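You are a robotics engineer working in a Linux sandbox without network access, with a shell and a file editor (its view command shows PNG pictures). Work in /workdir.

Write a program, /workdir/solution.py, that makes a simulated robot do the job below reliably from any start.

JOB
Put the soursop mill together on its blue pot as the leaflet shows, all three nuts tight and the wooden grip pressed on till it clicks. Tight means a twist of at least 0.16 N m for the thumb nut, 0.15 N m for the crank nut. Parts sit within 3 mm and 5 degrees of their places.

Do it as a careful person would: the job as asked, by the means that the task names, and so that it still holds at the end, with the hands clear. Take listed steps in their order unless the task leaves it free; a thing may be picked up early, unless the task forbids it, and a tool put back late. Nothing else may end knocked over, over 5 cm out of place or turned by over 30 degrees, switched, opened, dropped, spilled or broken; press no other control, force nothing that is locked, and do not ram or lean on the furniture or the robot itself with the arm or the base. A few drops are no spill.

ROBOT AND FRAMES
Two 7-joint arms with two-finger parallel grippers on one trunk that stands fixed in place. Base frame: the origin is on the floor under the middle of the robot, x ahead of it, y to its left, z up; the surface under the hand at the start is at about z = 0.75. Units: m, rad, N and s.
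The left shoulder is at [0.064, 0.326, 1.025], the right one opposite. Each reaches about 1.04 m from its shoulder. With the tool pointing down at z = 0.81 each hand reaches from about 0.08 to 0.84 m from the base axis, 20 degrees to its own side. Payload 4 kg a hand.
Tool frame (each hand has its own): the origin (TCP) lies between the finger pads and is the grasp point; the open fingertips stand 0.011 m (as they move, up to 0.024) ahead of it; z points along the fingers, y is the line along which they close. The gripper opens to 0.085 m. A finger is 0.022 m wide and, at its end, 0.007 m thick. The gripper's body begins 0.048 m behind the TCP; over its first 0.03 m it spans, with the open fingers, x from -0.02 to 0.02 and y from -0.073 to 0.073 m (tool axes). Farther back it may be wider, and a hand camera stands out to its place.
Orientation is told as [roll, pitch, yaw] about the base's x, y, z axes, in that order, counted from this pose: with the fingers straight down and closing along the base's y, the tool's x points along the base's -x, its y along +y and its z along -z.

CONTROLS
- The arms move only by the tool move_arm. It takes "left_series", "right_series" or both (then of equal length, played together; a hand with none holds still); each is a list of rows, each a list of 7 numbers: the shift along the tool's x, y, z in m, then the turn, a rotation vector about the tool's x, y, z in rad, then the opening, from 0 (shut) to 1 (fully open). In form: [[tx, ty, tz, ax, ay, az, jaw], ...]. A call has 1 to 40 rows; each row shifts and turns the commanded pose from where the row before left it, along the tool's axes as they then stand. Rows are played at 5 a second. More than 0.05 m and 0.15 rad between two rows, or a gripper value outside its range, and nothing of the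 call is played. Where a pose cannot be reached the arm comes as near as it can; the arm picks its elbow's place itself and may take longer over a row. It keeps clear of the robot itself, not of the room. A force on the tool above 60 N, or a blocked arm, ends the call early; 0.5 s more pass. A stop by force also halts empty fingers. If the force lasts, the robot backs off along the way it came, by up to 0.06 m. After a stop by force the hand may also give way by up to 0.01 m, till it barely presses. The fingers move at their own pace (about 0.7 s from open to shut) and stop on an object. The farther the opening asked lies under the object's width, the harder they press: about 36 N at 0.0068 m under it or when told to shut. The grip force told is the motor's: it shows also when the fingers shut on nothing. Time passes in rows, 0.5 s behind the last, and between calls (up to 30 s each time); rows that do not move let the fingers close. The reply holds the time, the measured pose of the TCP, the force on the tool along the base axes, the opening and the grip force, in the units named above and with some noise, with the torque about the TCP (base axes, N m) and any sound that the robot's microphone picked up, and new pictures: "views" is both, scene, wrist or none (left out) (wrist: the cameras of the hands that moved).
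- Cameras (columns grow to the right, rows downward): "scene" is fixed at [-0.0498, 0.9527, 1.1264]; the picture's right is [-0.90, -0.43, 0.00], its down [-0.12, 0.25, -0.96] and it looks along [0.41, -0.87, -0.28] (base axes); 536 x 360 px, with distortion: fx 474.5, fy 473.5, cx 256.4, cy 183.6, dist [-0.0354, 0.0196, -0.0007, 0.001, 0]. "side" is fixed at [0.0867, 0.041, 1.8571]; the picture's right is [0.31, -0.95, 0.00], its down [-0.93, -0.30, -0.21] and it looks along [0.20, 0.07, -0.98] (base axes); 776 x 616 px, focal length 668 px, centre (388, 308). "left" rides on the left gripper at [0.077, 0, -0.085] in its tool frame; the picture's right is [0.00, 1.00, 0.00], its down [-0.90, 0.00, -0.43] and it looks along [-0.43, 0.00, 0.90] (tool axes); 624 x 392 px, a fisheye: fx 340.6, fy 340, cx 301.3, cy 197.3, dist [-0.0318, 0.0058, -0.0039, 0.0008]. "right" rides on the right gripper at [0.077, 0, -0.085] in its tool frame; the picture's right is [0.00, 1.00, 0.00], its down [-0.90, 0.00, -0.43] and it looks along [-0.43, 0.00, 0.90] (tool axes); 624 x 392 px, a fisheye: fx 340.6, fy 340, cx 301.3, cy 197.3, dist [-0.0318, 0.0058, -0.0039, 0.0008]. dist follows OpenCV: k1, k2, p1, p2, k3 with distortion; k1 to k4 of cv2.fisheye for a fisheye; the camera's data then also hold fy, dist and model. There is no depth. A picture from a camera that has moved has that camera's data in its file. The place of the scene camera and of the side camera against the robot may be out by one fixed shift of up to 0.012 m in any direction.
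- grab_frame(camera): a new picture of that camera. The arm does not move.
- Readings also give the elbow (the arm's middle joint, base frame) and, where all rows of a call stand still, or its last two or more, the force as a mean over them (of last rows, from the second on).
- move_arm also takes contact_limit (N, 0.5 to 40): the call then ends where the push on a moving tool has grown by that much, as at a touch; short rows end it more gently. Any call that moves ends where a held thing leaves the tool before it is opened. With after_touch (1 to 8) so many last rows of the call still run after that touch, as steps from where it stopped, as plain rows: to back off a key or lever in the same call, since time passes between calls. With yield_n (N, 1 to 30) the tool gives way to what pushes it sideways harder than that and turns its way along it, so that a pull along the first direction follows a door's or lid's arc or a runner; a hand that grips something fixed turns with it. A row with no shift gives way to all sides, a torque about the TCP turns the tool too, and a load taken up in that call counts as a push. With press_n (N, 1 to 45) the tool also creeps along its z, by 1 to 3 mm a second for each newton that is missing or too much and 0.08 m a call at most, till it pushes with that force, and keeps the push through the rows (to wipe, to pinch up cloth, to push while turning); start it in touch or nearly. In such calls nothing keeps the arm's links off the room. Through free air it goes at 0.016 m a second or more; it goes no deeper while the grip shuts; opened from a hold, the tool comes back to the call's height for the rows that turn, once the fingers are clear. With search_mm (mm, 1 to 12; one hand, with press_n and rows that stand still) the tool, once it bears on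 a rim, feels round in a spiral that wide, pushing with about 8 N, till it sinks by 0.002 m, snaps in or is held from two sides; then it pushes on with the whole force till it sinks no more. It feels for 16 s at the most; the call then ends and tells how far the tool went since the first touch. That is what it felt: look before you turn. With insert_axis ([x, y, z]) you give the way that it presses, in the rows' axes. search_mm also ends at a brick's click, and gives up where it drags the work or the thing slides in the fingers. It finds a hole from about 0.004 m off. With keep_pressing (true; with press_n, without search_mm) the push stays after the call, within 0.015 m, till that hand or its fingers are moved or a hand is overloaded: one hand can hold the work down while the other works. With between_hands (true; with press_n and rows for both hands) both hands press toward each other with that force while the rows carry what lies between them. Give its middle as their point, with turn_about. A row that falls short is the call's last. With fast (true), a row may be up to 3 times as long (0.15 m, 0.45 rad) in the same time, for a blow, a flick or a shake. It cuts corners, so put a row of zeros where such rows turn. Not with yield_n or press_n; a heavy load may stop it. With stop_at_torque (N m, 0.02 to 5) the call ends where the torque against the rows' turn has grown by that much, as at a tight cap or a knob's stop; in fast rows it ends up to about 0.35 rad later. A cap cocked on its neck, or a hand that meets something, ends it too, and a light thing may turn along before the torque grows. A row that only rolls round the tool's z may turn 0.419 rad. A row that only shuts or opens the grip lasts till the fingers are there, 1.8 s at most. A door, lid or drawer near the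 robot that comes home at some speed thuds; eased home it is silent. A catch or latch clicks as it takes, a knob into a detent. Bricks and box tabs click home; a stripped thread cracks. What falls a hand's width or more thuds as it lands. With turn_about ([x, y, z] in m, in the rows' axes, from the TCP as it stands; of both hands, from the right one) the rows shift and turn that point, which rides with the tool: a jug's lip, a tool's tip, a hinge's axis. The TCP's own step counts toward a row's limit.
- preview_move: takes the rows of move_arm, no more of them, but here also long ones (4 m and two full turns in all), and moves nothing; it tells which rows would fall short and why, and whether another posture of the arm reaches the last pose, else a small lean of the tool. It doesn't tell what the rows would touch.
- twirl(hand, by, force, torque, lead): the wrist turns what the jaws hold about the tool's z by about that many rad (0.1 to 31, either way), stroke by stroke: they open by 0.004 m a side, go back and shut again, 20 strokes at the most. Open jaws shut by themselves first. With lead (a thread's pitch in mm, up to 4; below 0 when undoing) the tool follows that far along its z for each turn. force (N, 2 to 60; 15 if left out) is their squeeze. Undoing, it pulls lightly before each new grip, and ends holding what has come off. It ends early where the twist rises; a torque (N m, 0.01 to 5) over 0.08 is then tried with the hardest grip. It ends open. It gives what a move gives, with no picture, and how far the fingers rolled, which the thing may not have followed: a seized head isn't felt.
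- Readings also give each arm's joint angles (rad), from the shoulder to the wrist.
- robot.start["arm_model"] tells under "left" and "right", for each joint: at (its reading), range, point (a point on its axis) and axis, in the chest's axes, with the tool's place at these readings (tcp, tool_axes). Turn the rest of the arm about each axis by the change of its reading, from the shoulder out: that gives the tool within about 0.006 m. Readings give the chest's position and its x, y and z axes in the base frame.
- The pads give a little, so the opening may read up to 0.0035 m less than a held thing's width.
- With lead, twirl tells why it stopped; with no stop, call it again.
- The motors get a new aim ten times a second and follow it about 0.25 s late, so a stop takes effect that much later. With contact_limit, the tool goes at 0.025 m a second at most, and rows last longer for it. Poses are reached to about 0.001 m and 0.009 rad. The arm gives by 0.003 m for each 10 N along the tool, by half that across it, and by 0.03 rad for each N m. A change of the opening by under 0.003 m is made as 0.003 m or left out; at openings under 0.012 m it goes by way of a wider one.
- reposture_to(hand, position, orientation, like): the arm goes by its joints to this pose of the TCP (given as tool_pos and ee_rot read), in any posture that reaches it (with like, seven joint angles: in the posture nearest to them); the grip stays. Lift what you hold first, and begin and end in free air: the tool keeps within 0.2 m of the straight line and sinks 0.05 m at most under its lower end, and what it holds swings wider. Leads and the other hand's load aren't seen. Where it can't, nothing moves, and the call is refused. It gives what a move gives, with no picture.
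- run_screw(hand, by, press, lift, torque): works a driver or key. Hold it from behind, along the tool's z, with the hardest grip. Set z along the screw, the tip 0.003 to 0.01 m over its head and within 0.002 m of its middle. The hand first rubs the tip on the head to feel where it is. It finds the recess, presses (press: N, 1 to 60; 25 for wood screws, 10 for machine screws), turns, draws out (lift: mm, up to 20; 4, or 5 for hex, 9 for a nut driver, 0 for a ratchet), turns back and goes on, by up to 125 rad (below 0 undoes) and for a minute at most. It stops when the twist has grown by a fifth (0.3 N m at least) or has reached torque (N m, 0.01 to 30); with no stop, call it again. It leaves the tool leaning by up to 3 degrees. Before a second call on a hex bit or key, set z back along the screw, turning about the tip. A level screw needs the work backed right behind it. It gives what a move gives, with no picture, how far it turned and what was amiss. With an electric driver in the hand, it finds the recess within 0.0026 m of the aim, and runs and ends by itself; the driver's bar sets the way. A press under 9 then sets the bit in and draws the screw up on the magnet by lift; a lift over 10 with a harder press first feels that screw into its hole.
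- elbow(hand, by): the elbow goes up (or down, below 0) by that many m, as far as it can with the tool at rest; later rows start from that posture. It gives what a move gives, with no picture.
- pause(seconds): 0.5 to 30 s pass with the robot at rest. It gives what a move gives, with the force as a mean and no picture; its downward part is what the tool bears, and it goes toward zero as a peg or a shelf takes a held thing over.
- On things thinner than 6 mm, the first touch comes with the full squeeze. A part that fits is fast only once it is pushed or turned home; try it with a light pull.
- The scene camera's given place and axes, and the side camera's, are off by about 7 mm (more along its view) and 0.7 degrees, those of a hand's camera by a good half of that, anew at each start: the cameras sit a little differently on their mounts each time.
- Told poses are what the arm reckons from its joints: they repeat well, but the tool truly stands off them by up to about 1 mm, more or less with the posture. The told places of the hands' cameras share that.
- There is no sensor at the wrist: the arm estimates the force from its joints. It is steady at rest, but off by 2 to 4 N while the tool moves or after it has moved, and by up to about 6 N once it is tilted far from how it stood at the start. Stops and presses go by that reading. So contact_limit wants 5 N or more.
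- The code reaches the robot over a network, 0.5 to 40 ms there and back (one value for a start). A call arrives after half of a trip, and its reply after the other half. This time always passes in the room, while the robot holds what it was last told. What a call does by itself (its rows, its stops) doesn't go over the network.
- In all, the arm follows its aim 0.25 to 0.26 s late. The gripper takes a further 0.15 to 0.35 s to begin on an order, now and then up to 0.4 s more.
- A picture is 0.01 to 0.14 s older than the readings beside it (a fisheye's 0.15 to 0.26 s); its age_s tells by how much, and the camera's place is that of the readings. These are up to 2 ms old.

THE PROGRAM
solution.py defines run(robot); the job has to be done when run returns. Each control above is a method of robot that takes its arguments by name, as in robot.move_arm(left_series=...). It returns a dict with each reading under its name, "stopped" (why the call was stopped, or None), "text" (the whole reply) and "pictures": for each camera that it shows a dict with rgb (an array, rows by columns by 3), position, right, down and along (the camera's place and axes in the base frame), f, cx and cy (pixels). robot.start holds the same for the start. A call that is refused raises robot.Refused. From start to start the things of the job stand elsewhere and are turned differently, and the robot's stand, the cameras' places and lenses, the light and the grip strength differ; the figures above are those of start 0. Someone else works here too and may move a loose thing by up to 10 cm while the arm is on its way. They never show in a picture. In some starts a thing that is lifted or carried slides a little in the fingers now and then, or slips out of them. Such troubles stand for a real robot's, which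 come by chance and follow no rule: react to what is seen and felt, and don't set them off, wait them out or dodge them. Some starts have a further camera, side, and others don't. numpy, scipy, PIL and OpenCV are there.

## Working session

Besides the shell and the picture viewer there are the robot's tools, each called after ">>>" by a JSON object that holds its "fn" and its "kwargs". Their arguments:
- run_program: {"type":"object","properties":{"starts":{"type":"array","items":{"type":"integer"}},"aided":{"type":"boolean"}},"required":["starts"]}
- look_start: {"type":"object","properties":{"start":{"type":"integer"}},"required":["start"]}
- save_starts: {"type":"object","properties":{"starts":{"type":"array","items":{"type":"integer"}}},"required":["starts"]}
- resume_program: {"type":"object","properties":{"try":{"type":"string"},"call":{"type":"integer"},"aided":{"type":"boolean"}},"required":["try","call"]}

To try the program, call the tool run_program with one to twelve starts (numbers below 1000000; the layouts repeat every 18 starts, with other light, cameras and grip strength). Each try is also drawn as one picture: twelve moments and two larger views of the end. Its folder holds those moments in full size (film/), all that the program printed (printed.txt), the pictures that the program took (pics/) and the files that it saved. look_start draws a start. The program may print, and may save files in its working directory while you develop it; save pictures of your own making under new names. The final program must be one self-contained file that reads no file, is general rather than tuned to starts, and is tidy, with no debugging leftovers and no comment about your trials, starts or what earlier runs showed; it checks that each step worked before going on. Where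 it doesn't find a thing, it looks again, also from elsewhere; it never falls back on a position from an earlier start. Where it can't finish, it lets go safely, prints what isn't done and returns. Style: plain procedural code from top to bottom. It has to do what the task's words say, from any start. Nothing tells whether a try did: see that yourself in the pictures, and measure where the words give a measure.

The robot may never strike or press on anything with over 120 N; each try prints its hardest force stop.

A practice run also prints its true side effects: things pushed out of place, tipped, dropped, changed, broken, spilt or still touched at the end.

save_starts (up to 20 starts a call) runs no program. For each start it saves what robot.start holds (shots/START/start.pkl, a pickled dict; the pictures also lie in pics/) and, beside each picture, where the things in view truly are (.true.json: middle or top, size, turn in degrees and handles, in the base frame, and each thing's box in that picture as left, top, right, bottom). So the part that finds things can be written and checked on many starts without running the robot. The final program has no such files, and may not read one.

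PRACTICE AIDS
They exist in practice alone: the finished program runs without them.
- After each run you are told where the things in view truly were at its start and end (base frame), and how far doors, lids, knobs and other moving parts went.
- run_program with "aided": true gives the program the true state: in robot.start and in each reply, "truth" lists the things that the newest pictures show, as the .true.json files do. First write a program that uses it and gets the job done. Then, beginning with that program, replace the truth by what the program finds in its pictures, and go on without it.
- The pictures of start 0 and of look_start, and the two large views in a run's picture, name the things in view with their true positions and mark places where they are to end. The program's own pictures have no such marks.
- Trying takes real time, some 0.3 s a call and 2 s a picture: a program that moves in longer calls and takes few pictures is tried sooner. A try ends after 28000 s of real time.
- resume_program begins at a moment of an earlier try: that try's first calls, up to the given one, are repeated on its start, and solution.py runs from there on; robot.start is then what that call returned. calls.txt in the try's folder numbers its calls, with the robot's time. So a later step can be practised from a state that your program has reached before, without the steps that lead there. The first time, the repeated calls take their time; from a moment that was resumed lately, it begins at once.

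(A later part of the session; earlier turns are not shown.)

```bash
cd /workdir && cat tmp/dev.py tmp/base.py tmp/x1.py tmp/x2.py tmp/x3.py mk.sh build.py
```

```text
# ---- development harness
import pickle,os,sys,time,json
np.set_printoptions(precision=2,suppress=True,linewidth=200)
D=SimpleNamespace(calls=0,fits=[],log=None,t0=time.time())
def log(*a):
    if D.log is None: D.log=open('log.txt','a')
    print(f'[{D.calls}]',*a,file=D.log,flush=True)
class Proxy:
    def __init__(s,r): s.r=r; s.Refused=r.Refused; s.start=r.start
    def __getattr__(s,k):
        def f(**kw):
            try: rep=getattr(s.r,k)(**kw)
            except s.Refused as e: log('REFUSED',k,e); raise
            D.calls+=1; D.last=rep
            t=rep.get('text','')
            extra=[l for l in t.split('\n') if l.strip() and not l.startswith(('clock','left_','right_','chest','picture','truth','left joints','right joints','stopped in row'))]
            if k!='grab_frame' and (rep.get('stopped') or extra): log(k,{a:b for a,b in kw.items() if 'series' not in a and a not in('views','like')},'|',(rep.get('stopped') or '')[:110],'|',' / '.join(extra)[:400])
            return rep
        return f
def show(T): return f'{T[:3,3]*1000} tilt {np.degrees(tilt(T)):.1f}@{np.degrees(azimuth(T[:3,2])):.0f} yaw {np.degrees(azimuth(T[:3,0])):.1f}'
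_look=look
def look(hand):
    v=_look(hand); v.id=(os.getcwd(),D.calls,hand); v.width=float(reading(hand,'grip_width'))
    with open('views.pkl','ab') as f: pickle.dump(dict(id=v.id,width=v.width,reading=tool(hand),aim=S.aim[hand],held=S.held[hand],mount=S.mount[hand],places=dict(S.places),truth=D.last.get('truth'),**{k:getattr(v,k) for k in('tool','focal','centre','dist')},rgb=v.rgb.astype(np.uint8)),f)
    return v
_fit=fit
def fit(name,start,views,slack,*a,**k):
    T=_fit(name,start,views,slack,*a,**k)
    if not getattr(D,'quiet',0):
        sc=k.get('screens',())
        log('fit',name,[v.id[1] for v in views],show(T),'d',(T[:3,3]-start[:3,3])*1000,'m',np.array([match(name,T,[v],sc) for v in views]))
        with open('fits.pkl','ab') as f: pickle.dump((D.calls,name,T,[(v.id,v.pose) for v in views]),f)
    return T
def checkpoint(tag):
    pickle.dump((D.calls,{k:v for k,v in vars(S).items() if k!='robot'}),open(f'cp_{tag}.pkl','wb')); log('CHECKPOINT',tag,f'clock {S.now["clock"]} real {time.time()-D.t0:.0f}')
def restore(robot,path):
    D.calls,st=pickle.load(open('/workdir/runs/'+path,'rb')); vars(S).update(st); S.robot=robot; S.samples={h:0 for h in HANDS}; D.t0=time.time()
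    S.now.update({k:v for k,v in robot.start.items() if k.startswith(('left_','right_','clock'))})
def seed_truth(robot):
    N={'enamel catch pot':'pot','mill hopper':'hopper','sieve disc':'sieve','red paddle rotor':'rotor','coil spring':'spring','brass bush':'bush','bridge bar':'bar','crank arm':'crank','crank nut':'crank nut','wooden crank grip':'grip'}
    nuts=['first thumb nut','second thumb nut']
    for t in robot.start['truth']:
        n=N.get(t['name']) or (t['name']=='thumb nut' and nuts.pop(0))
        if n:
            T=pose((0,0,0),UP*np.radians(t['yaw']))
            if t['tilt']: T=T@pose(turn=(0,np.radians(t['tilt']),0))
            S.places[n]=shifted(T,np.array(t['centre'])-apply(T,PARTS[n].middle))
HOME={'left':down_at([0.35,0.5,1.06]),'right':down_at([0.35,-0.36,1.06])}
FLAT=[0.01,0.01,0.0003,0.002,0.002,0.3]
def close_up(hand,name,slack=FLAT,dist=None):
    T=S.places[name]; c=apply(T,PARTS[name].middle); dist=dist or 0.14+0.9*PARTS[name].radius
    V=[look_at(hand,c,np.radians(y),distance=dist) for y in (120,240)]
    S.places[name]=fit(name,T,[v for v in V if v],slack,(8,6,5,4,3,2,1.5,1,1)); return V
def spins(T,n=24): return [(0,T@pose(turn=UP*a)) for a in np.arange(n)*2*np.pi/n]
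def fetch(hand,name,goals,rise,lean=0):
    set_opening(hand,OPEN); close_up(hand,name)
    t=time.time(); g=plan_pick(hand,name,goals,rise,lean); log('plan',name,g and (show(S.places[name]@g[0].pose),g[1]),time.time()-t)
    take(hand,name,*g); log('width',reading(hand,'grip_width'),'force',reading(hand,'wrist_force'),'torque',reading(hand,'torque'))
    return best_goal(hand,name,S.held[hand][1],reading(hand,'grip_width'),goals,rise)
def screens(*out):
    return [(PARTS[n],S.places[n]) for n in S.mounted if n not in out]+[(PARTS[h[0]],tool(k)@h[1]) for k,h in S.held.items() if h]
def hover(hand,goal,up,turns=(1.2,0)):
    V=[]
    for a in turns:
        T=shifted(goal,UP*up)@inv(S.held[hand][1])
        T=turned(T,UP*a*(-1 if wrap(azimuth(T[:3,0]))>0 else 1),goal[:3,3])
        travel(hand,T); v=look(hand); inspect(hand,v); V.append(v)
        n,G=S.held[hand]; hull=cv2.convexHull(np.round(project(v,apply(v.tool@G,PARTS[n].cloud))).astype(np.int32))
        if n not in('hopper','rotor'): cv2.fillConvexPoly(v.usable,hull,0)
    return V
def mscreens(*out): return [(PARTS[n],S.places[n]) for n in S.mounted if n not in out]
def at(T,p): return pose(p,T[:3,:3])
def put(hand,name,entry,goal,step=0.0015,release=True):
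    G=S.held[hand][1]; glide(hand,entry@inv(G)); log('entry err',(tool(hand)@G)[:3,3]*1000-entry[:3,3]*1000)
    r=lower(hand,goal,step); log('LOWER',name,'short',round(r*1000,2),'at',show(tool(hand)@G),'F',reading(hand,'wrist_force'))
    if release: let_go(hand); S.mounted.append(name)
    return r
HOME={'left':down_at([0.35,0.5,1.06]),'right':down_at([0.35,-0.36,1.06])}
FLAT=[0.01,0.01,0.0003,0.002,0.002,0.3]
def close_up(hand,name,slack=FLAT,dist=None):
    T=S.places[name]; c=apply(T,PARTS[name].middle); dist=dist or 0.14+0.9*PARTS[name].radius
    V=[look_at(hand,c,np.radians(y),distance=dist) for y in (120,240)]
    S.places[name]=fit(name,T,[v for v in V if v],slack,(8,6,5,4,3,2,1.5,1,1)); return V
def spins(T,n=24): return [(0,T@pose(turn=UP*a)) for a in np.arange(n)*2*np.pi/n]
def fetch(hand,name,goals,rise,lean=0):
    set_opening(hand,OPEN); close_up(hand,name)
    t=time.time(); g=plan_pick(hand,name,goals,rise,lean); log('plan',name,g and (show(S.places[name]@g[0].pose),g[1]),time.time()-t)
    take(hand,name,*g); log('width',reading(hand,'grip_width'),'force',reading(hand,'wrist_force'),'torque',reading(hand,'torque'))
    return best_goal(hand,name,S.held[hand][1],reading(hand,'grip_width'),goals,rise)
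def screens(*out):
    return [(PARTS[n],S.places[n]) for n in S.mounted if n not in out]+[(PARTS[h[0]],tool(k)@h[1]) for k,h in S.held.items() if h]
def hover(hand,goal,up,turns=(1.2,0)):
    V=[]
    for a in turns:
        T=shifted(goal,UP*up)@inv(S.held[hand][1])
        T=turned(T,UP*a*(-1 if wrap(azimuth(T[:3,0]))>0 else 1),goal[:3,3])
        travel(hand,T); v=look(hand); inspect(hand,v); V.append(v)
        n,G=S.held[hand]; hull=cv2.convexHull(np.round(project(v,apply(v.tool@G,PARTS[n].cloud))).astype(np.int32))
        if n not in('hopper','rotor'): cv2.fillConvexPoly(v.usable,hull,0)
    return V
def mscreens(*out): return [(PARTS[n],S.places[n]) for n in S.mounted if n not in out]
def at(T,p): return pose(p,T[:3,:3])
def put(hand,name,entry,goal,step=0.0015,release=True):
    G=S.held[hand][1]; glide(hand,shifted(entry,UP*0.004)@inv(G)); settle(hand,entry@inv(G)); log('entry err',(tool(hand)@G)[:3,3]*1000-entry[:3,3]*1000)
    r=lower(hand,goal,step); log('LOWER',name,'short',round(r*1000,2),'at',show(tool(hand)@G),'F',reading(hand,'wrist_force'))
    if release: let_go(hand); S.mounted.append(name)
    return r
def run(robot):
    robot=Proxy(robot); begin(robot); seed_truth(robot); S.mounted=[]
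    for h in HANDS: travel(h,HOME[h])
    for h in HANDS[::-1]:
        log('cal',calibrate(h),show(S.places['pot']),S.mount[h][:3,3]*1000,turn_of(S.mount[h])*1000)
        travel(h,HOME[h])
    checkpoint('cal'); h='left'
    pot=S.places['pot']; yaw=azimuth(pot[:3,3]-[0.064,0.326,0])+np.pi/2
    goal=fetch(h,'hopper',spins(pose(pot[:3,3]+UP*0.05,UP*yaw),2),0.06)
    hover(h,goal,0.06,(0,))
    put(h,'hopper',shifted(goal,UP*0.012),goal)
    set_opening(h,OPEN); V=close_up(h,'hopper',[.003,.003,.001,.005,.005,.03])
    H=S.places['hopper']=fit('ears',S.places['hopper'],V,[.0005,.0005,.0005,.002,.002,.03],screens=mscreens())
    checkpoint('hopper')
    goal=fetch(h,'sieve',spins(H@pose(UP*0.003)),0.08)
    V=hover(h,goal,0.085); H=S.places['hopper']=fit('hopper',H,V,[.003,.003,.0005,.002,.002,.001])
    goal=at(goal,apply(H,UP*0.003)); put(h,'sieve',shifted(goal,UP*0.015),goal)
    V=[look(h),look_at(h,apply(goal,UP*0.015),np.radians(90))]; S.places['sieve']=fit('sieve',S.places['sieve'],V,[.002,.002,.002,.02,.02,.001],screens=mscreens('sieve'))
    travel(h,HOME[h]); checkpoint('sieve'); h='right'
    goal=fetch(h,'rotor',spins(pose(S.places['sieve'][:3,3]+UP*0.004,UP*(azimuth(H[:3,0]))),2),0.08)
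    V=hover(h,goal,0.08); Sv=S.places['sieve']=fit('sieve',S.places['sieve'],V,[.002,.002,.0005,.002,.002,.001],screens=mscreens('sieve'))
    goal=at(goal,apply(Sv,UP*0.004)); put(h,'rotor',shifted(goal,UP*0.016),goal)
    V=[look(h),look_at(h,apply(goal,UP*0.06),np.radians(120))]; S.places['rotor']=fit('rotor',S.places['rotor'],V,[.002,.002,.002,.02,.02,.1],screens=mscreens('rotor'))
    checkpoint('rotor')
    for name,z in (('spring',0.0245),('bush',0.046)):
        R=S.places['rotor']
        goal=fetch(h,name,spins(pose(apply(R,UP*z))),0.125-z)
        V=hover(h,goal,0.125-z); R=S.places['rotor']=fit('shaft',R,V,[.001,.001,.0005,.015,.015,.01],screens=mscreens('rotor'),about=(0,0,.015))
        goal=at(goal,apply(R,UP*z)); put(h,name,at(goal,apply(R,UP*0.104)),goal,0.002)
        V=[look(h)]; fit(name,S.places[name],V,[.0005,.0005,.005,.002,.002,.001],screens=mscreens(name))
        checkpoint(name)
    goal=fetch(h,'bar',spins(H@pose(UP*0.0652),2),0.07)
    V=hover(h,goal,0.07,(1.5,0)); R=S.places['rotor']=fit('shaft',R,V,[.001,.001,.0005,.015,.015,.01],screens=mscreens('rotor'),about=(0,0,.015))
    H0=H; H=S.places['hopper']=fit('ears',H,V,[.002,.002,.0005,.002,.002,.03],screens=mscreens()); goal=H@inv(H0)@goal
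    put(h,'bar',at(goal,apply(R,UP*0.104)),goal)
    V=[look(h),look_at(h,apply(goal,UP*0.0),np.radians(150),distance=0.2)]; fit('bar',S.places['bar'],V,[.002,.002,.005,.02,.02,.02],screens=mscreens('bar'))
    travel(h,HOME[h]); checkpoint('bar')
def tw(h,**k):
    t=time.time(); c=S.now['clock']; r=note(S.robot.twirl(hand=h,**k)); lose_aim(h); S.opening[h]=float(reading(h,'grip_width'))
    log('TWIRL',k,show(tool(h)),'w',reading(h,'grip_width')*1000,'F',reading(h,'wrist_force'),'T',reading(h,'torque'),'q',reading(h,'joint angles'),'robot s',round(r['clock']-c),'real',round(time.time()-t))
    return r
def tr(h):
    v=look(h); log([(t['name'],t['centre'],t['yaw'],t['tilt']) for t in D.last['truth'] if t['name'] in('mill hopper','crank nut','crank arm','red paddle rotor','wooden crank grip') and t['centre'][2]>0.78]); return v
def run(robot):
    robot=Proxy(robot); restore(robot,'010_start13/cp_nut1.pkl'); h='left'
    n,G=S.held[h]; S.held[h]=None; S.places[n]=pose([.447,.214,.872]); S.mounted.append(n)
    glide(h,shifted(S.aim[h],UP*0.06)); travel(h,HOME[h]); h='right'
    for n in S.mounted+['pot']: S.places[n]=turned(S.places[n],UP*np.radians(-2),[.447,.214,0])
    R=S.places['rotor']
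    goal=fetch(h,'crank',[(0,pose(apply(R,UP*.0797),UP*azimuth(R[:3,0])))],0.05)
    V=hover(h,goal,0.05,(1.5,0)); R=S.places['rotor']=fit('rotor',R,V,[.002,.002,.0005,.015,.015,.1],screens=mscreens('rotor'))
    goal=pose(apply(R,UP*.0797),UP*azimuth(R[:3,0]))
    put(h,'crank',at(goal,apply(R,UP*0.104)),goal)
    V=[tr(h)]; C=S.places['crank']=fit('crank',S.places['crank'],V,[.001,.001,.001,.02,.02,.05])
    checkpoint('crank')
    name='crank nut'; seat=pose(apply(C,UP*0.012))
    goal=fetch(h,name,spins(seat),0.035)
    V=hover(h,goal,0.035); C=S.places['crank']=fit('crank',C,V,[.001,.001,.001,.02,.02,.05])
    R=S.places['rotor']=fit('shaft',R,V,[.001,.001,.0005,.015,.015,.01],screens=mscreens('rotor'),about=(0,0,.015))
    log(apply(C,UP*.012)*1000,apply(R,UP*.0917)*1000)
    goal=at(goal,apply(R,UP*.0917)); put(h,name,shifted(goal,UP*0.013),goal,0.001,False); checkpoint('cnut_on')
    tw(h,by=0.6,lead=1.0); V=[tr(h)]; C=S.places['crank']=fit('crank',C,V,[.0003,.0003,.0003,.005,.005,.5],(10,10,8,6,4,3,2,1),about=(0,0,0))
    o='left'; set_opening(o,0.03); best=None
    for g in grasps(8,24,[4],x=55.5,leans=[65]):
        T=C@g.pose; out=-(T[:2,2]@C[:2,0])/np.linalg.norm(T[:2,2])
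        if out<0.7 or T[2,0]>0: continue
        p=posture(o,backed(T,0.06)); log('block',show(T),round(out,2),p,clearance(T,0.03,obstacles('crank')))
        if p and follow(o,p[1],T) is not None and (best is None or p[0]-3*out<best[0]): best=(p[0]-3*out,T)
    T=best[1]; travel(o,backed(T,0.09)); v=look(o); glide(o,backed(T,0.02)); log(move(o,T,0.004,contact_limit=8)); log('w',set_opening(o,0)); rest(); v=look(o); checkpoint('blocked')
    for k in range(5):
        r=tw(h,by=31,lead=1.0); log('other',reading(o,'wrist_force'),show(tool(o))); tr(h)
        if r['stopped']: break
    checkpoint('cnut_down')
    r=tw(h,by=0.5,lead=1.0,torque=0.3); tr(h); checkpoint('cnut_tight')
HOME={'left':down_at([0.35,0.5,1.06]),'right':down_at([0.35,-0.36,1.06])}
def run(robot):
    robot=Proxy(robot); begin(robot); seed_truth(robot)
    T=robot.start['truth']; pickle.dump(T,open('truth0.pkl','wb'))
    for t in T:
        if 'leaflet' in t['name']: S.places['leaflet']=pose([*t['centre'][:2],TABLE],UP*np.radians(t['yaw']+90))
    for h in HANDS: travel(h,HOME[h])
    for h,sg in (('right',-1),('left',1)):
        for x,y in ((0.36,0.36),(0.58,0.36),(0.58,0.18),(0.56,0.0),(0.36,0.12)):
            try: travel(h,aimed_at(np.array([x,0.05+sg*y,TABLE]),np.pi,0.15,0.39)); look(h); log('survey',h)
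            except Trouble as e: log('TROUBLE',e)
        log('cal',h,calibrate(h),show(S.places['pot']),S.mount[h][:3,3]*1000,turn_of(S.mount[h])*1000)
        for t in T:
            if t['name'] in('enamel catch pot',) or 'soursop' in t['name']: continue
            if (t['name'] in('mill hopper','sieve disc','thumb nut'))!=(h=='left'): continue
            c=np.array(t['centre']); r=np.linalg.norm(t['size'])/2
            for y in (125,235):
                try: v=look_at(h,c,np.radians(y),distance=0.15+0.8*r); log('close',t['name'],v is not None)
                except Trouble as e: log('TROUBLE',e)
        travel(h,HOME[h])
    checkpoint('end')
cd /workdir && cat tmp/dev.py "$@" > tmp/extra.py && python3 build.py tmp/extra.py && python3 -c "import solution"
import glob,sys
def text(): return ''.join(open(f).read() for f in sorted(glob.glob('/workdir/src/*.py'))).rstrip()+'\n'
if __name__=='__main__':
    open('/workdir/mill.py','w').write(text())
    if len(sys.argv)>1: open('/workdir/solution.py','w').write(text()+(open(sys.argv[1]).read() if sys.argv[1]!='final' else ''))
```

```bash
cd /workdir && cat tmp/fits.py tmp/v.py tmp/truth.py tmp/geo.py; ls runs runs/013_start18; python3 -c "
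import pickle
for t in pickle.load(open('runs/013_start18/truth0.pkl','rb')): print(t)"; tail -12 solution.py | cut -c1-150
```

```text
# contact sheet of fits: run dir, cols, selectors (call numbers or name)
import sys,pickle; sys.path.insert(0,'/workdir'); sys.path.insert(0,'/workdir/tmp')
from geo import *
def stream(f):
    out=[]
    with open(f,'rb') as h:
        while True:
            try: out.append(pickle.load(h))
            except EOFError: return out
_V={}
def views_of(run):
    if run not in _V: _V[run]={r['id'][1]:r for r in stream(run+'/views.pkl')}
    return _V[run]
def view_of(r,P=None):
    rgb=r['rgb'].astype(np.float32)
    v=SimpleNamespace(hand=r['id'][2],id=r['id'],tool=r['reading'],pose=r['reading']@CAMERA@r['mount'],rgb=rgb,smooth=cv2.GaussianBlur(rgb,(0,0),0.6),focal=r['focal'],centre=r['centre'],dist=r['dist'],usable=np.ones(rgb.shape[:2],np.uint8),response=None,rec=r)
    mask_fingers(v,r['width'])
    if P is not None: v.pose=P
    return v
if __name__=='__main__':
    run=glob.glob('/workdir/runs/'+sys.argv[1]+'*')[0]; cols=int(sys.argv[2]); sel=sys.argv[3:]; ims=[]; size=1500//cols
    for c,name,T,vs in stream(run+'/fits.pkl'):
        if sel and not any(s==str(c) or s==name or ('-' in s and int(s.split('-')[0])<=c<=int(s.split('-')[1])) for s in sel): continue
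        for id,P in vs:
            v=view_of(views_of(id[0] if os.path.exists(id[0]) else run)[id[1]],P); v.rgb=v.rgb*(0.75+0.25*v.usable[...,None])
            im=overlay(v,[(PARTS[name],T)],size=size); cv2.putText(im,f'{c} {name} v{id[1]}',(3,14),0,0.45,(0,255,255),1); ims.append(im)
    sheet(ims,cols)
# raw crop of a stored view: run id[:cx:cy:half] ...
import sys; sys.path.insert(0,'/workdir/tmp')
from fits import *
run=glob.glob('/workdir/runs/'+sys.argv[1]+'*')[0]; cols=int(sys.argv[2]); R=views_of(run); o=[]; size=1500//cols
for a in sys.argv[3:]:
    a=list(map(int,a.split(':'))); im=R[a[0]]['rgb'][:,:,::-1]
    if len(a)>1:
        cx,cy,h=a[1:]; im=cv2.copyMakeBorder(im,200,200,200,200,0)[200+cy-h:200+cy+h,200+cx-h:200+cx+h]; im=cv2.resize(im[::-1,::-1],(size,size),interpolation=cv2.INTER_CUBIC)
    else: im=cv2.resize(im[::-1,::-1],(size,size*392//624),interpolation=cv2.INTER_CUBIC)
    cv2.putText(im,str(a[0]),(3,14),0,0.5,(0,255,255),1); o.append(im)
sheet(o,cols)
import json,glob,sys
def truth(s):
    T={}
    for f in sorted(glob.glob(f'/workdir/shots/{s}/pics/*.true.json')):
        for t in json.load(open(f))['things']:
            T[(t['name'],tuple(t['centre']))]=t
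    return list(T.values())
if __name__=='__main__':
    rows={}
    for s in range(18):
        for t in truth(s):
            rows.setdefault(t['name'],[]).append((s,t))
    for n,l in rows.items():
        print(n)
        for s,t in l:
            print('  ',s,t['centre'],t['size'],'yaw',t['yaw'],'tilt',t['tilt'],t['foot_top_z'],{k:v for k,v in t.items() if k not in('name','centre','size','yaw','tilt','foot_top_z','box')} or '')
# dev: joint fit of geometry parameters, pose and mount
import sys,pickle; sys.path.insert(0,'/workdir')
from mill import *
np.set_printoptions(precision=3,suppress=True,linewidth=200)
def overlay(view,items,half=None,size=500,centre=None):
    pts=[]
    for part,T in items:
        i,w=contour(part,T,view,600); pts.append(project(view,apply(T,part.points[i])))
    allp=np.vstack(pts); c=(allp.min(0)+allp.max(0))/2 if centre is None else centre
    half=half or np.ptp(allp,axis=0).max()*0.6+4
    s=size/(2*half); A=np.array([[-s,0,size/2+s*c[0]],[0,-s,size/2+s*c[1]]])
    im=cv2.warpAffine(np.clip(255*(view.rgb/255)**0.8,0,255).astype(np.uint8)[:,:,::-1].copy(),A,(size,size),flags=cv2.INTER_CUBIC)
    for k,p in enumerate(pts):
        for q in p@A[:,:2].T+A[:,2]: cv2.circle(im,(int(q[0]*16),int(q[1]*16)),12,[(0,255,0),(255,0,255),(255,255,0)][k%3],-1,cv2.LINE_AA,4)
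    return im
def sheet(ims,cols,out='/workdir/tmp/m.png'):
    ims=list(ims)
    while len(ims)%cols: ims.append(ims[0]*0)
    cv2.imwrite(out,np.vstack([np.hstack(ims[i:i+cols]) for i in range(0,len(ims),cols)]))
def tri_uv(part,i): pass
def geofit(make,g,T,views,free=(),mounts=None,prior=(.01,.01,.01,.2,.2,.2),spreads=(4,3,2,1.5,1,1,.8,.8),perview=0,fitmount=False,verbose=True):
    g=dict(g); T=T.copy(); free=list(free); nv=len(views); D=[np.eye(4) for v in views]; M=np.eye(4); T0=T.copy(); acc=np.zeros((nv,6))
    base=[v.pose.copy() for v in views]
    for sp in spreads:
        part=make(**g); dparts=[]
        for k in free:
            for e in (1e-3,-1e-3,1e-4):
                dp=make(**{**g,k:g[k]+e})
                if len(dp.points)==len(part.points): break
            dparts.append((dp.points-part.points)/e)
        n=12+len(free)+6*nv; H=np.zeros((n,n)); b=np.zeros(n); c=apply(T,part.middle); rs=[]
        for vi,v in enumerate(views):
            v.pose=base[vi]@M@D[vi]
            i,w=contour(part,T,v,500); P=apply(T,part.points[i])
            o,w,J=edge_equations(v,P,part.tangents[i]@T[:3,:3].T,w,sp,c)
            A=np.zeros((len(o),n)); A[:,:6]=J
            Rc=v.pose[:3,:3]; Jc=-np.c_[J[:,:3]@Rc,np.cross(P-v.pose[:3,3],J[:,:3])@Rc]
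            if fitmount: A[:,6:12]=Jc
            for k,dp in enumerate(dparts): A[:,12+k]=(J[:,:3]*(dp[i]@T[:3,:3].T)).sum(1)
            s=12+len(free)+6*vi
            if perview: A[:,s:s+6]=Jc
            w=w*400; H+=A.T@(A*w[:,None]); b+=A.T@(w*o); rs.append((np.sqrt((w*o*o).sum()/w.sum()),w.sum()/400))
        pv=np.array([1e-3]*3+[1.5e-3]*3)*max(perview,1e-3)
        pr=np.r_[1/np.array(prior)**2,[1e4]*3+[1e3]*3,[1.]*len(free),np.tile(1/pv**2,nv)]
        b[12+len(free):]-=(acc/pv**2).ravel()
        d=np.linalg.solve(H+np.diag(pr),b)
        T=shifted(turned(T,d[3:6],c),d[:3]); M=M@pose(d[6:9],d[9:12])
        for k,name in enumerate(free): g[name]+=d[12+k]
        acc+=d[12+len(free):].reshape(nv,6); D=[pose(a[:3],a[3:]) for a in acc]
    for vi,v in enumerate(views): v.pose=base[vi]@M@D[vi]
    if verbose:
        print('pos',T[:3,3]*1000,'tilt',np.degrees(tilt(T)).round(2),'yaw',np.degrees(azimuth(T[:3,0])).round(2),{k:round(float(g[k]),2) for k in free})
        print(' rms/score',np.array(rs).T.round(2).tolist())
        if fitmount: print(' mount',M[:3,3]*1000,np.degrees(turn_of(M)))
    return g,T,M,acc
import json,glob,os
def loadpic(f):
    p=json.load(open(f[:-4]+'.json')); p['rgb']=cv2.imread(f)[:,:,::-1].copy(); return p
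MOUNT_TOLD=pose([0.077,0,-0.085],Rotation.from_matrix(np.array([[0,1,0],[-0.9033,0,-0.429],[-0.429,0,0.9033]]).T).as_matrix())
def mask_open(v):
    v.usable[:]=1; v.usable[238:,:205]=0; v.usable[238:,410:]=0; v.usable[375:]=0; return v
runs:
002_start0
003_start0
004_start0
005_start0
006_start13
007_start13
008_start13
009_start13
010_start13
011_start13
012_start13
013_start18
013_start19
013_start23

runs/013_start18:
calls.txt
cp_end.pkl
film
film.png
log.txt
pics
printed.txt
solution.py
truth0.pkl
views.pkl
{'name': 'enamel catch pot', 'centre': [0.478, 0.113, 0.785], 'size': [0.159, 0.159, 0.07], 'yaw': 172.0, 'tilt': 0, 'foot_top_z': [0.75, 0.82]}
{'name': 'mill hopper', 'centre': [0.494, 0.443, 0.799], 'size': [0.206, 0.168, 0.083], 'yaw': -99.0, 'tilt': 0, 'foot_top_z': [0.758, 0.841]}
{'name': 'sieve disc', 'centre': [0.292, 0.277, 0.768], 'size': [0.102, 0.102, 0.02], 'yaw': 52.0, 'tilt': 0, 'foot_top_z': [0.758, 0.778]}
{'name': 'red paddle rotor', 'centre': [0.551, -0.276, 0.808], 'size': [0.093, 0.089, 0.103], 'yaw': -111.0, 'tilt': 15, 'foot_top_z': [0.747, 0.869]}
{'name': 'coil spring', 'centre': [0.558, -0.181, 0.769], 'size': [0.018, 0.017, 0.022], 'yaw': 8.0, 'tilt': 0, 'foot_top_z': [0.758, 0.78]}
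{'name': 'brass bush', 'centre': [0.425, -0.328, 0.763], 'size': [0.023, 0.022, 0.009], 'yaw': -13.0, 'tilt': 0, 'foot_top_z': [0.758, 0.767]}
{'name': 'bridge bar', 'centre': [0.306, -0.209, 0.771], 'size': [0.206, 0.024, 0.006], 'yaw': -90.0, 'tilt': 0, 'foot_top_z': [0.768, 0.774]}
{'name': 'crank arm', 'centre': [0.422, -0.274, 0.773], 'size': [0.078, 0.021, 0.03], 'yaw': 82.0, 'tilt': 0, 'foot_top_z': [0.758, 0.788]}
{'name': 'thumb nut', 'centre': [0.463, 0.287, 0.766], 'size': [0.026, 0.025, 0.016], 'yaw': -164.0, 'tilt': 0, 'foot_top_z': [0.758, 0.774]}
{'name': 'thumb nut', 'centre': [0.358, 0.509, 0.766], 'size': [0.026, 0.025, 0.016], 'yaw': 67.0, 'tilt': 0, 'foot_top_z': [0.758, 0.774]}
{'name': 'crank nut', 'centre': [0.318, -0.064, 0.762], 'size': [0.03, 0.029, 0.018], 'yaw': -164.0, 'tilt': 42, 'foot_top_z': [0.741, 0.782]}
{'name': 'wooden crank grip', 'centre': [0.524, -0.142, 0.771], 'size': [0.027, 0.027, 0.042], 'yaw': -150.0, 'tilt': 85, 'foot_top_z': [0.751, 0.791]}
{'name': 'soursop mill parts board', 'centre': [0.428, 0.374, 0.754], 'size': [0.27, 0.31, 0.008], 'yaw': -96.0, 'tilt': 0, 'foot_top_z': [0.75, 0.758]}
{'name': 'soursop mill parts board', 'centre': [0.416, -0.21, 0.764], 'size': [0.27, 0.31, 0.029], 'yaw': -90.0, 'tilt': 0, 'foot_top_z': [0.75, 0.779]}
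{'name': 'soursop mill leaflet', 'centre': [0.742, 0.043, 0.883], 'size': [0.42, 0.193, 0.265], 'yaw': -84.0, 'tilt': 0, 'foot_top_z': [0.75, 1.015]}
            try: travel(h,aimed_at(np.array([x,0.05+sg*y,TABLE]),np.pi,0.15,0.39)); look(h); log('survey',h)
            except Trouble as e: log('TROUBLE',e)
        log('cal',h,calibrate(h),show(S.places['pot']),S.mount[h][:3,3]*1000,turn_of(S.mount[h])*1000)
        for t in T:
            if t['name'] in('enamel catch pot',) or 'soursop' in t['name']: continue
            if (t['name'] in('mill hopper','sieve disc','thumb nut'))!=(h=='left'): continue
            c=np.array(t['centre']); r=np.linalg.norm(t['size'])/2
            for y in (125,235):
                try: v=look_at(h,c,np.radians(y),distance=0.15+0.8*r); log('close',t['name'],v is not None)
                except Trouble as e: log('TROUBLE',e)
        travel(h,HOME[h])
    checkpoint('end')
```

>>> {"fn": "run_program", "kwargs": {"starts": [20,21,22,24,25,26,27,28], "aided": true}}

```text
start 20: the program ran to its end; ended at 255 s after 134 calls; force stops 0; side effects: none; picture: runs/014_start20/film.png
truly, at the start (base frame, m): enamel catch pot middle [0.589, 0.036, 0.785], turned 135.0 degrees; mill hopper middle [0.587, 0.354, 0.799], turned -89.0 degrees; sieve disc middle [0.418, 0.242, 0.768], turned 107.0 degrees; red paddle rotor middle [0.68, -0.358, 0.804], turned 107.0 degrees; coil spring middle [0.678, -0.229, 0.769], turned 125.0 degrees; brass bush middle [0.557, -0.218, 0.763], turned -63.0 degrees; bridge bar middle [0.415, -0.262, 0.771], turned -90.0 degrees; crank arm middle [0.597, -0.207, 0.773], turned -121.0 degrees; thumb nut middle [0.382, 0.436, 0.766], turned 30.0 degrees; thumb nut middle [0.449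, 0.471, 0.766], turned -119.0 degrees; crank nut middle [0.665, -0.142, 0.767], turned -121.0 degrees; wooden crank grip middle [0.578, -0.442, 0.763], turned 146.0 degrees; soursop mill parts board middle [0.525, -0.262, 0.764], turned -90.0 degrees; soursop mill parts board middle [0.527, 0.353, 0.754], turned -89.0 degrees
truly, at the end (base frame, m): enamel catch pot middle [0.589, 0.036, 0.785], turned 135.0 degrees; mill hopper middle [0.587, 0.354, 0.799], turned -89.0 degrees; sieve disc middle [0.418, 0.242, 0.768], turned 107.0 degrees; red paddle rotor middle [0.68, -0.358, 0.804], turned 107.0 degrees; coil spring middle [0.678, -0.229, 0.769], turned 125.0 degrees; brass bush middle [0.557, -0.218, 0.763], turned -63.0 degrees; bridge bar middle [0.415, -0.262, 0.771], turned -90.0 degrees; crank arm middle [0.597, -0.207, 0.773], turned -121.0 degrees; thumb nut middle [0.382, 0.436, 0.766], turned 30.0 degrees; thumb nut middle [0.449, 0.471, 0.766], turned -119.0 degrees; crank nut middle [0.665, -0.142, 0.767], turned -121.0 degrees; wooden crank grip middle [0.578, -0.442, 0.763], turned 146.0 degrees; soursop mill parts board middle [0.525, -0.262, 0.764], turned -90.0 degrees; soursop mill parts board middle [0.527, 0.353, 0.754], turned -89.0 degrees

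start 21: the program ran to its end; ended at 260 s after 134 calls; force stops 0; side effects: none; picture: runs/014_start21/film.png
truly, at the start (base frame, m): enamel catch pot middle [0.501, 0.085, 0.785], turned -171.0 degrees; mill hopper middle [0.542, 0.379, 0.799], turned -93.0 degrees; sieve disc middle [0.345, 0.332, 0.768], turned -159.0 degrees; red paddle rotor middle [0.617, -0.138, 0.809], turned 171.0 degrees; coil spring middle [0.435, -0.294, 0.769], turned 66.0 degrees; brass bush middle [0.393, -0.119, 0.755], turned -49.0 degrees; bridge bar middle [0.376, -0.291, 0.771], turned -84.0 degrees; crank arm middle [0.641, -0.334, 0.773], turned -119.0 degrees; thumb nut middle [0.427, 0.468, 0.766], turned 4.0 degrees; thumb nut middle [0.375, 0.482, 0.766], turned 59.0 degrees; crank nut middle [0.313, -0.253, 0.762], turned -96.0 degrees; wooden crank grip middle [0.415, -0.255, 0.771], turned 115.0 degrees; soursop mill parts board middle [0.486, -0.28, 0.764], turned -84.0 degrees; soursop mill parts board middle [0.482, 0.381, 0.754], turned -93.0 degrees; soursop mill leaflet middle [0.797, 0.12, 0.883], turned -86.0 degrees
truly, at the end (base frame, m): enamel catch pot middle [0.501, 0.085, 0.785], turned -171.0 degrees; mill hopper middle [0.542, 0.379, 0.799], turned -93.0 degrees; sieve disc middle [0.345, 0.332, 0.768], turned -159.0 degrees; red paddle rotor middle [0.617, -0.138, 0.809], turned 171.0 degrees; coil spring middle [0.435, -0.294, 0.769], turned 66.0 degrees; brass bush middle [0.393, -0.119, 0.755], turned -49.0 degrees; bridge bar middle [0.376, -0.291, 0.771], turned -84.0 degrees; crank arm middle [0.641, -0.334, 0.773], turned -119.0 degrees; thumb nut middle [0.427, 0.468, 0.766], turned 4.0 degrees; thumb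 nut middle [0.375, 0.482, 0.766], turned 59.0 degrees; crank nut middle [0.313, -0.253, 0.762], turned -96.0 degrees; wooden crank grip middle [0.415, -0.255, 0.771], turned 115.0 degrees; soursop mill parts board middle [0.486, -0.28, 0.764], turned -84.0 degrees; soursop mill parts board middle [0.482, 0.381, 0.754], turned -93.0 degrees

start 22: the program ran to its end; ended at 258 s after 134 calls; force stops 0; side effects: none; picture: runs/014_start22/film.png
truly, at the start (base frame, m): enamel catch pot middle [0.49, 0.031, 0.785], turned 93.0 degrees; mill hopper middle [0.506, 0.289, 0.799], turned 6.0 degrees; sieve disc middle [0.307, 0.255, 0.768], turned -22.0 degrees; red paddle rotor middle [0.481, -0.295, 0.809], turned 12.0 degrees; coil spring middle [0.578, -0.252, 0.769], turned -89.0 degrees; brass bush middle [0.309, -0.404, 0.76], turned -16.0 degrees; bridge bar middle [0.314, -0.263, 0.771], turned -88.0 degrees; crank arm middle [0.56, -0.123, 0.773], turned -77.0 degrees; thumb nut middle [0.394, 0.482, 0.761], turned -18.0 degrees; thumb nut middle [0.31, 0.42, 0.766], turned 168.0 degrees; crank nut middle [0.449, -0.131, 0.767], turned 39.0 degrees; wooden crank grip middle [0.27, -0.159, 0.771], turned 86.0 degrees; soursop mill parts board middle [0.424, 0.339, 0.754], turned -90.0 degrees; soursop mill parts board middle [0.424, -0.259, 0.764], turned -88.0 degrees; soursop mill leaflet middle [0.744, 0.065, 0.883], turned -88.0 degrees
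truly, at the end (base frame, m): enamel catch pot middle [0.49, 0.031, 0.785], turned 93.0 degrees; mill hopper middle [0.506, 0.289, 0.799], turned 6.0 degrees; sieve disc middle [0.307, 0.255, 0.768], turned -22.0 degrees; red paddle rotor middle [0.481, -0.295, 0.809], turned 12.0 degrees; coil spring middle [0.578, -0.252, 0.769], turned -89.0 degrees; brass bush middle [0.309, -0.404, 0.76], turned -16.0 degrees; bridge bar middle [0.314, -0.263, 0.771], turned -88.0 degrees; crank arm middle [0.56, -0.123, 0.773], turned -77.0 degrees; thumb nut middle [0.394, 0.482, 0.761], turned -18.0 degrees; thumb nut middle [0.31, 0.42, 0.766], turned 168.0 degrees; crank nut middle [0.449, -0.131, 0.767], turned 39.0 degrees; wooden crank grip middle [0.27, -0.159, 0.771], turned 86.0 degrees; soursop mill parts board middle [0.424, -0.259, 0.764], turned -88.0 degrees; soursop mill parts board middle [0.424, 0.339, 0.754], turned -90.0 degrees

start 24: the program ran to its end; ended at 267 s after 138 calls; force stops 0; side effects: none; picture: runs/014_start24/film.png
truly, at the start (base frame, m): enamel catch pot middle [0.529, 0.101, 0.785], turned -33.0 degrees; mill hopper middle [0.531, 0.421, 0.799], turned 77.0 degrees; sieve disc middle [0.36, 0.342, 0.768], turned -88.0 degrees; red paddle rotor middle [0.627, -0.307, 0.809], turned 85.0 degrees; coil spring middle [0.649, -0.227, 0.758], turned 91.0 degrees; brass bush middle [0.63, -0.069, 0.755], turned 4.0 degrees; bridge bar middle [0.363, -0.24, 0.771], turned -87.0 degrees; crank arm middle [0.466, -0.357, 0.773], turned 0.0 degrees; thumb nut middle [0.366, 0.532, 0.766], turned -167.0 degrees; thumb nut middle [0.342, 0.48, 0.766], turned 71.0 degrees; crank nut middle [0.422, -0.07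, 0.759], turned -83.0 degrees; wooden crank grip middle [0.579, -0.15, 0.771], turned 37.0 degrees; soursop mill parts board middle [0.473, -0.235, 0.764], turned -87.0 degrees; soursop mill parts board middle [0.453, 0.406, 0.754], turned -88.0 degrees
truly, at the end (base frame, m): enamel catch pot middle [0.529, 0.101, 0.785], turned -33.0 degrees; mill hopper middle [0.531, 0.421, 0.799], turned 77.0 degrees; sieve disc middle [0.36, 0.342, 0.768], turned -88.0 degrees; red paddle rotor middle [0.627, -0.307, 0.809], turned 85.0 degrees; coil spring middle [0.649, -0.227, 0.758], turned 91.0 degrees; brass bush middle [0.63, -0.069, 0.755], turned 4.0 degrees; bridge bar middle [0.363, -0.24, 0.771], turned -87.0 degrees; crank arm middle [0.466, -0.357, 0.773], turned 0.0 degrees; thumb nut middle [0.394, 0.485, 0.766], turned -166.0 degrees; thumb nut middle [0.342, 0.48, 0.766], turned 71.0 degrees; crank nut middle [0.422, -0.07, 0.759], turned -83.0 degrees; wooden crank grip middle [0.579, -0.15, 0.771], turned 37.0 degrees; soursop mill parts board middle [0.453, 0.406, 0.754], turned -88.0 degrees; soursop mill parts board middle [0.473, -0.235, 0.764], turned -87.0 degrees

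start 25: the program ran to its end; ended at 225 s after 125 calls; force stops 0; side effects: none; picture: runs/014_start25/film.png
truly, at the start (base frame, m): enamel catch pot middle [0.604, -0.033, 0.785], turned 157.0 degrees; mill hopper middle [0.674, 0.348, 0.799], turned 53.0 degrees; sieve disc middle [0.448, 0.152, 0.768], turned -160.0 degrees; red paddle rotor middle [0.697, -0.42, 0.808], turned 69.0 degrees; coil spring middle [0.483, -0.432, 0.769], turned -4.0 degrees; brass bush middle [0.589, -0.496, 0.763], turned 125.0 degrees; bridge bar middle [0.461, -0.344, 0.771], turned -101.0 degrees; crank arm middle [0.403, -0.352, 0.77], turned 96.0 degrees; thumb nut middle [0.46, 0.327, 0.766], turned -80.0 degrees; thumb nut middle [0.502, 0.326, 0.766], turned -13.0 degrees; crank nut middle [0.517, -0.363, 0.767], turned -11.0 degrees; wooden crank grip middle [0.693, -0.333, 0.771], turned -129.0 degrees; soursop mill parts board middle [0.586, 0.253, 0.754], turned -80.0 degrees; soursop mill parts board middle [0.57, -0.364, 0.764], turned -101.0 degrees; soursop mill leaflet middle [0.88, -0.037, 0.883], turned -89.0 degrees
truly, at the end (base frame, m): enamel catch pot middle [0.604, -0.033, 0.785], turned 157.0 degrees; mill hopper middle [0.674, 0.348, 0.799], turned 53.0 degrees; sieve disc middle [0.448, 0.152, 0.768], turned -160.0 degrees; red paddle rotor middle [0.697, -0.42, 0.808], turned 69.0 degrees; coil spring middle [0.483, -0.432, 0.769], turned -4.0 degrees; brass bush middle [0.589, -0.496, 0.763], turned 125.0 degrees; bridge bar middle [0.461, -0.344, 0.771], turned -101.0 degrees; crank arm middle [0.403, -0.352, 0.77], turned 96.0 degrees; thumb nut middle [0.46, 0.327, 0.766], turned -80.0 degrees; thumb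 nut middle [0.502, 0.326, 0.766], turned -13.0 degrees; crank nut middle [0.517, -0.363, 0.767], turned -11.0 degrees; wooden crank grip middle [0.693, -0.333, 0.771], turned -129.0 degrees; soursop mill parts board middle [0.57, -0.364, 0.764], turned -101.0 degrees

start 26: the program ran to its end; ended at 265 s after 137 calls; force stops 0; side effects: none; picture: runs/014_start26/film.png
truly, at the start (base frame, m): enamel catch pot middle [0.557, 0.14, 0.785], turned 15.0 degrees; mill hopper middle [0.581, 0.379, 0.799], turned 90.0 degrees; sieve disc middle [0.332, 0.252, 0.765], turned 135.0 degrees; red paddle rotor middle [0.608, -0.38, 0.8], turned -3.0 degrees; coil spring middle [0.407, -0.069, 0.761], turned -178.0 degrees; brass bush middle [0.486, -0.319, 0.763], turned -109.0 degrees; bridge bar middle [0.367, -0.235, 0.771], turned -86.0 degrees; crank arm middle [0.46, -0.279, 0.768], turned 23.0 degrees; thumb nut middle [0.353, 0.477, 0.762], turned 96.0 degrees; thumb nut middle [0.438, 0.513, 0.766], turned 21.0 degrees; crank nut middle [0.587, -0.109, 0.767], turned 179.0 degrees; wooden crank grip middle [0.619, -0.229, 0.771], turned 36.0 degrees; soursop mill parts board middle [0.476, -0.228, 0.764], turned -86.0 degrees; soursop mill parts board middle [0.51, 0.407, 0.754], turned -95.0 degrees; soursop mill leaflet middle [0.802, 0.001, 0.883], turned -91.0 degrees
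truly, at the end (base frame, m): enamel catch pot middle [0.557, 0.14, 0.785], turned 15.0 degrees; mill hopper middle [0.581, 0.379, 0.799], turned 90.0 degrees; sieve disc middle [0.332, 0.252, 0.765], turned 135.0 degrees; red paddle rotor middle [0.608, -0.38, 0.8], turned -3.0 degrees; coil spring middle [0.407, -0.069, 0.761], turned -178.0 degrees; brass bush middle [0.486, -0.319, 0.763], turned -109.0 degrees; bridge bar middle [0.367, -0.235, 0.771], turned -86.0 degrees; crank arm middle [0.46, -0.279, 0.768], turned 23.0 degrees; thumb nut middle [0.353, 0.477, 0.762], turned 96.0 degrees; thumb nut middle [0.438, 0.513, 0.766], turned 21.0 degrees; crank nut middle [0.587, -0.109, 0.767], turned 179.0 degrees; wooden crank grip middle [0.619, -0.229, 0.771], turned 36.0 degrees; soursop mill parts board middle [0.476, -0.228, 0.764], turned -86.0 degrees; soursop mill parts board middle [0.51, 0.407, 0.754], turned -95.0 degrees

start 27: the program ran to its end; ended at 259 s after 134 calls; force stops 0; side effects: none; picture: runs/014_start27/film.png
truly, at the start (base frame, m): enamel catch pot middle [0.379, 0.042, 0.785], turned 157.0 degrees; mill hopper middle [0.568, 0.404, 0.799], turned -16.0 degrees; sieve disc middle [0.319, 0.271, 0.768], turned -16.0 degrees; red paddle rotor middle [0.418, -0.432, 0.801], turned -28.0 degrees; coil spring middle [0.574, -0.152, 0.769], turned 140.0 degrees; brass bush middle [0.362, -0.402, 0.759], turned 180.0 degrees; bridge bar middle [0.315, -0.251, 0.771], turned -98.0 degrees; crank arm middle [0.44, -0.125, 0.772], turned 56.0 degrees; thumb nut middle [0.302, 0.381, 0.766], turned 62.0 degrees; thumb nut middle [0.36, 0.48, 0.761], turned 31.0 degrees; crank nut middle [0.55, -0.259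, 0.767], turned -41.0 degrees; wooden crank grip middle [0.424, -0.266, 0.771], turned -156.0 degrees; soursop mill parts board middle [0.424, -0.266, 0.764], turned -98.0 degrees; soursop mill parts board middle [0.444, 0.335, 0.754], turned -90.0 degrees; soursop mill leaflet middle [0.751, 0.006, 0.883], turned -95.0 degrees
truly, at the end (base frame, m): enamel catch pot middle [0.379, 0.042, 0.785], turned 157.0 degrees; mill hopper middle [0.568, 0.404, 0.799], turned -16.0 degrees; sieve disc middle [0.319, 0.271, 0.768], turned -16.0 degrees; red paddle rotor middle [0.418, -0.432, 0.801], turned -28.0 degrees; coil spring middle [0.574, -0.152, 0.769], turned 140.0 degrees; brass bush middle [0.362, -0.402, 0.759], turned 180.0 degrees; bridge bar middle [0.315, -0.251, 0.771], turned -98.0 degrees; crank arm middle [0.44, -0.125, 0.772], turned 56.0 degrees; thumb nut middle [0.302, 0.381, 0.766], turned 62.0 degrees; thumb nut middle [0.36, 0.48, 0.761], turned 31.0 degrees; crank nut middle [0.55, -0.259, 0.767], turned -41.0 degrees; wooden crank grip middle [0.424, -0.266, 0.771], turned -156.0 degrees; soursop mill parts board middle [0.424, -0.266, 0.764], turned -98.0 degrees; soursop mill parts board middle [0.444, 0.335, 0.754], turned -90.0 degrees

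start 28: the program ran to its end; ended at 262 s after 137 calls; force stops 0; side effects: none; picture: runs/014_start28/film.png
truly, at the start (base frame, m): enamel catch pot middle [0.444, 0.064, 0.785], turned -85.0 degrees; mill hopper middle [0.506, 0.327, 0.799], turned -95.0 degrees; sieve disc middle [0.266, 0.304, 0.768], turned 92.0 degrees; red paddle rotor middle [0.615, -0.285, 0.801], turned 75.0 degrees; coil spring middle [0.482, -0.372, 0.758], turned -178.0 degrees; brass bush middle [0.272, -0.069, 0.755], turned 5.0 degrees; bridge bar middle [0.315, -0.221, 0.771], turned -88.0 degrees; crank arm middle [0.391, -0.147, 0.783], turned 90.0 degrees; thumb nut middle [0.371, 0.492, 0.766], turned -21.0 degrees; thumb nut middle [0.372, 0.347, 0.766], turned -168.0 degrees; crank nut middle [0.44, -0.342, 0.767], turned -8.0 degrees; wooden crank grip middle [0.542, -0.119, 0.771], turned 77.0 degrees; soursop mill parts board middle [0.425, -0.217, 0.764], turned -88.0 degrees; soursop mill parts board middle [0.42, 0.392, 0.754], turned -100.0 degrees; soursop mill leaflet middle [0.743, 0.007, 0.883], turned -90.0 degrees
truly, at the end (base frame, m): enamel catch pot middle [0.444, 0.064, 0.785], turned -85.0 degrees; mill hopper middle [0.506, 0.327, 0.799], turned -95.0 degrees; sieve disc middle [0.266, 0.304, 0.768], turned 92.0 degrees; red paddle rotor middle [0.615, -0.285, 0.801], turned 75.0 degrees; coil spring middle [0.482, -0.372, 0.758], turned -178.0 degrees; brass bush middle [0.272, -0.069, 0.755], turned 5.0 degrees; bridge bar middle [0.315, -0.221, 0.771], turned -88.0 degrees; crank arm middle [0.391, -0.147, 0.783], turned 90.0 degrees; thumb nut middle [0.371, 0.492, 0.766], turned -21.0 degrees; thumb nut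 middle [0.372, 0.347, 0.766], turned -168.0 degrees; crank nut middle [0.473, -0.3, 0.767], turned -5.0 degrees; wooden crank grip middle [0.536, -0.117, 0.771], turned 154.0 degrees; soursop mill parts board middle [0.42, 0.392, 0.754], turned -100.0 degrees; soursop mill parts board middle [0.425, -0.217, 0.764], turned -88.0 degrees
```

```bash
cd /workdir && grep -H -E "CHECKPOINT|TROUBLE|False" runs/014_*/log.txt; grep -H "cal " runs/014_*/log.txt | cut -c1-200; free -m; df -h /workdir | tail -1; du -sh runs
```

```text
runs/014_start20/log.txt:[70] close wooden crank grip False
runs/014_start20/log.txt:[134] CHECKPOINT end clock 254.9 real 230
runs/014_start21/log.txt:[134] CHECKPOINT end clock 260.2 real 233
runs/014_start22/log.txt:[52] TROUBLE no clear way for the right hand to [ 0.3  -0.41  0.82]
runs/014_start22/log.txt:[134] CHECKPOINT end clock 257.6 real 234
runs/014_start24/log.txt:[138] CHECKPOINT end clock 266.8 real 242
runs/014_start25/log.txt:[37] TROUBLE no clear way for the right hand to [ 0.71 -0.41  0.92]
runs/014_start25/log.txt:[40] TROUBLE no clear way for the right hand to [ 0.49 -0.41  0.85]
runs/014_start25/log.txt:[40] close brass bush False
runs/014_start25/log.txt:[40] TROUBLE no clear way for the right hand to [ 0.6  -0.44  0.86]
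runs/014_start25/log.txt:[125] CHECKPOINT end clock 225.2 real 204
runs/014_start26/log.txt:[137] CHECKPOINT end clock 264.9 real 236
runs/014_start27/log.txt:[37] TROUBLE no clear way for the right hand to [ 0.43 -0.41  0.93]
runs/014_start27/log.txt:[134] CHECKPOINT end clock 259.2 real 236
runs/014_start28/log.txt:[137] CHECKPOINT end clock 261.6 real 237
runs/014_start20/log.txt:[34] cal right 0.7282544055055752 [589.12  35.84 750.37] tilt 0.0@0 yaw 135.0 [-2.23 -1.9   5.11] [-7.26  0.76 -5.13]
runs/014_start20/log.txt:[108] cal left 0.679796384540638 [588.17  35.78 750.23] tilt 0.0@0 yaw 135.0 [ 4.16 -3.83 -1.62] [-9.23 -1.63 -6.99]
runs/014_start21/log.txt:[34] cal right 0.688946241379476 [500.28  85.34 751.09] tilt 0.0@0 yaw -171.0 [ 4.5  -0.11 -2.37] [-3.63  4.07 -3.27]
runs/014_start21/log.txt:[108] cal left 0.7289236154106957 [501.61  85.11 750.57] tilt 0.0@0 yaw -171.0 [-6.32 -1.72  9.53] [ -8.15  11.37 -17.46]
runs/014_start22/log.txt:[34] cal right 0.606337618416322 [490.2   30.3  750.15] tilt 0.0@0 yaw 93.0 [ 0.16  3.96 -8.3 ] [-9.19 -1.41  3.07]
runs/014_start22/log.txt:[108] cal left 0.6799052670503309 [489.72  30.8  749.95] tilt 0.0@0 yaw 93.0 [ 0.94 -1.41 -2.2 ] [-11.18   2.69   7.63]
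runs/014_start24/log.txt:[34] cal right 0.7059416923293382 [528.26 100.67 749.92] tilt 0.0@0 yaw -33.0 [0.63 1.18 4.17] [-13.92   7.15   1.6 ]
runs/014_start24/log.txt:[112] cal left 0.6133065116470622 [527.65 100.55 749.78] tilt 0.0@0 yaw -33.0 [-0.25  0.79  7.16] [ -4.68   3.93 -12.75]
runs/014_start25/log.txt:[34] cal right 0.6464729798649383 [602.68 -33.6  750.45] tilt 0.0@0 yaw 157.0 [2.02 0.15 1.79] [-13.78   5.98 -10.  ]
runs/014_start25/log.txt:[99] cal left 0.5704829635099489 [602.93 -32.51 750.18] tilt 0.0@0 yaw 157.0 [ 1.56 -4.95 -8.9 ] [-13.16   1.     9.34]
runs/014_start26/log.txt:[34] cal right 0.6330914389267267 [556.69 140.64 749.59] tilt 0.0@0 yaw 15.0 [-1.2   0.52 -0.33] [-3.55  2.48 -2.45]
runs/014_start26/log.txt:[111] cal left 0.6188294401457212 [556.77 139.58 749.7 ] tilt 0.0@0 yaw 15.0 [ 2.51 -2.74 -2.31] [-11.11   4.11   0.74]
runs/014_start27/log.txt:[34] cal right 0.604224522755303 [380.    41.9  750.04] tilt 0.0@0 yaw 157.0 [6.85 0.88 0.76] [ -5.35 -25.82  33.8 ]
runs/014_start27/log.txt:[108] cal left 0.7000630428655568 [379.65  41.51 749.93] tilt 0.0@0 yaw 157.0 [-4.26  0.89 -4.68] [-1.2   6.6  -6.47]
runs/014_start28/log.txt:[34] cal right 0.6584011406619172 [443.91  65.53 749.83] tilt 0.0@0 yaw -85.0 [2.52 0.49 6.95] [-3.5  -3.19  5.93]
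runs/014_start28/log.txt:[111] cal left 0.6558598321678063 [444.14  64.43 750.51] tilt 0.0@0 yaw -85.0 [-1.45 -0.52 -8.01] [-10.81   3.38   2.81]
               total        used        free      shared  buff/cache   available
Mem:            3984         364        3174          13         671        3620
Swap:              0           0           0
/dev/vda        252G  2.3G   79G   3% /
866M	runs
```

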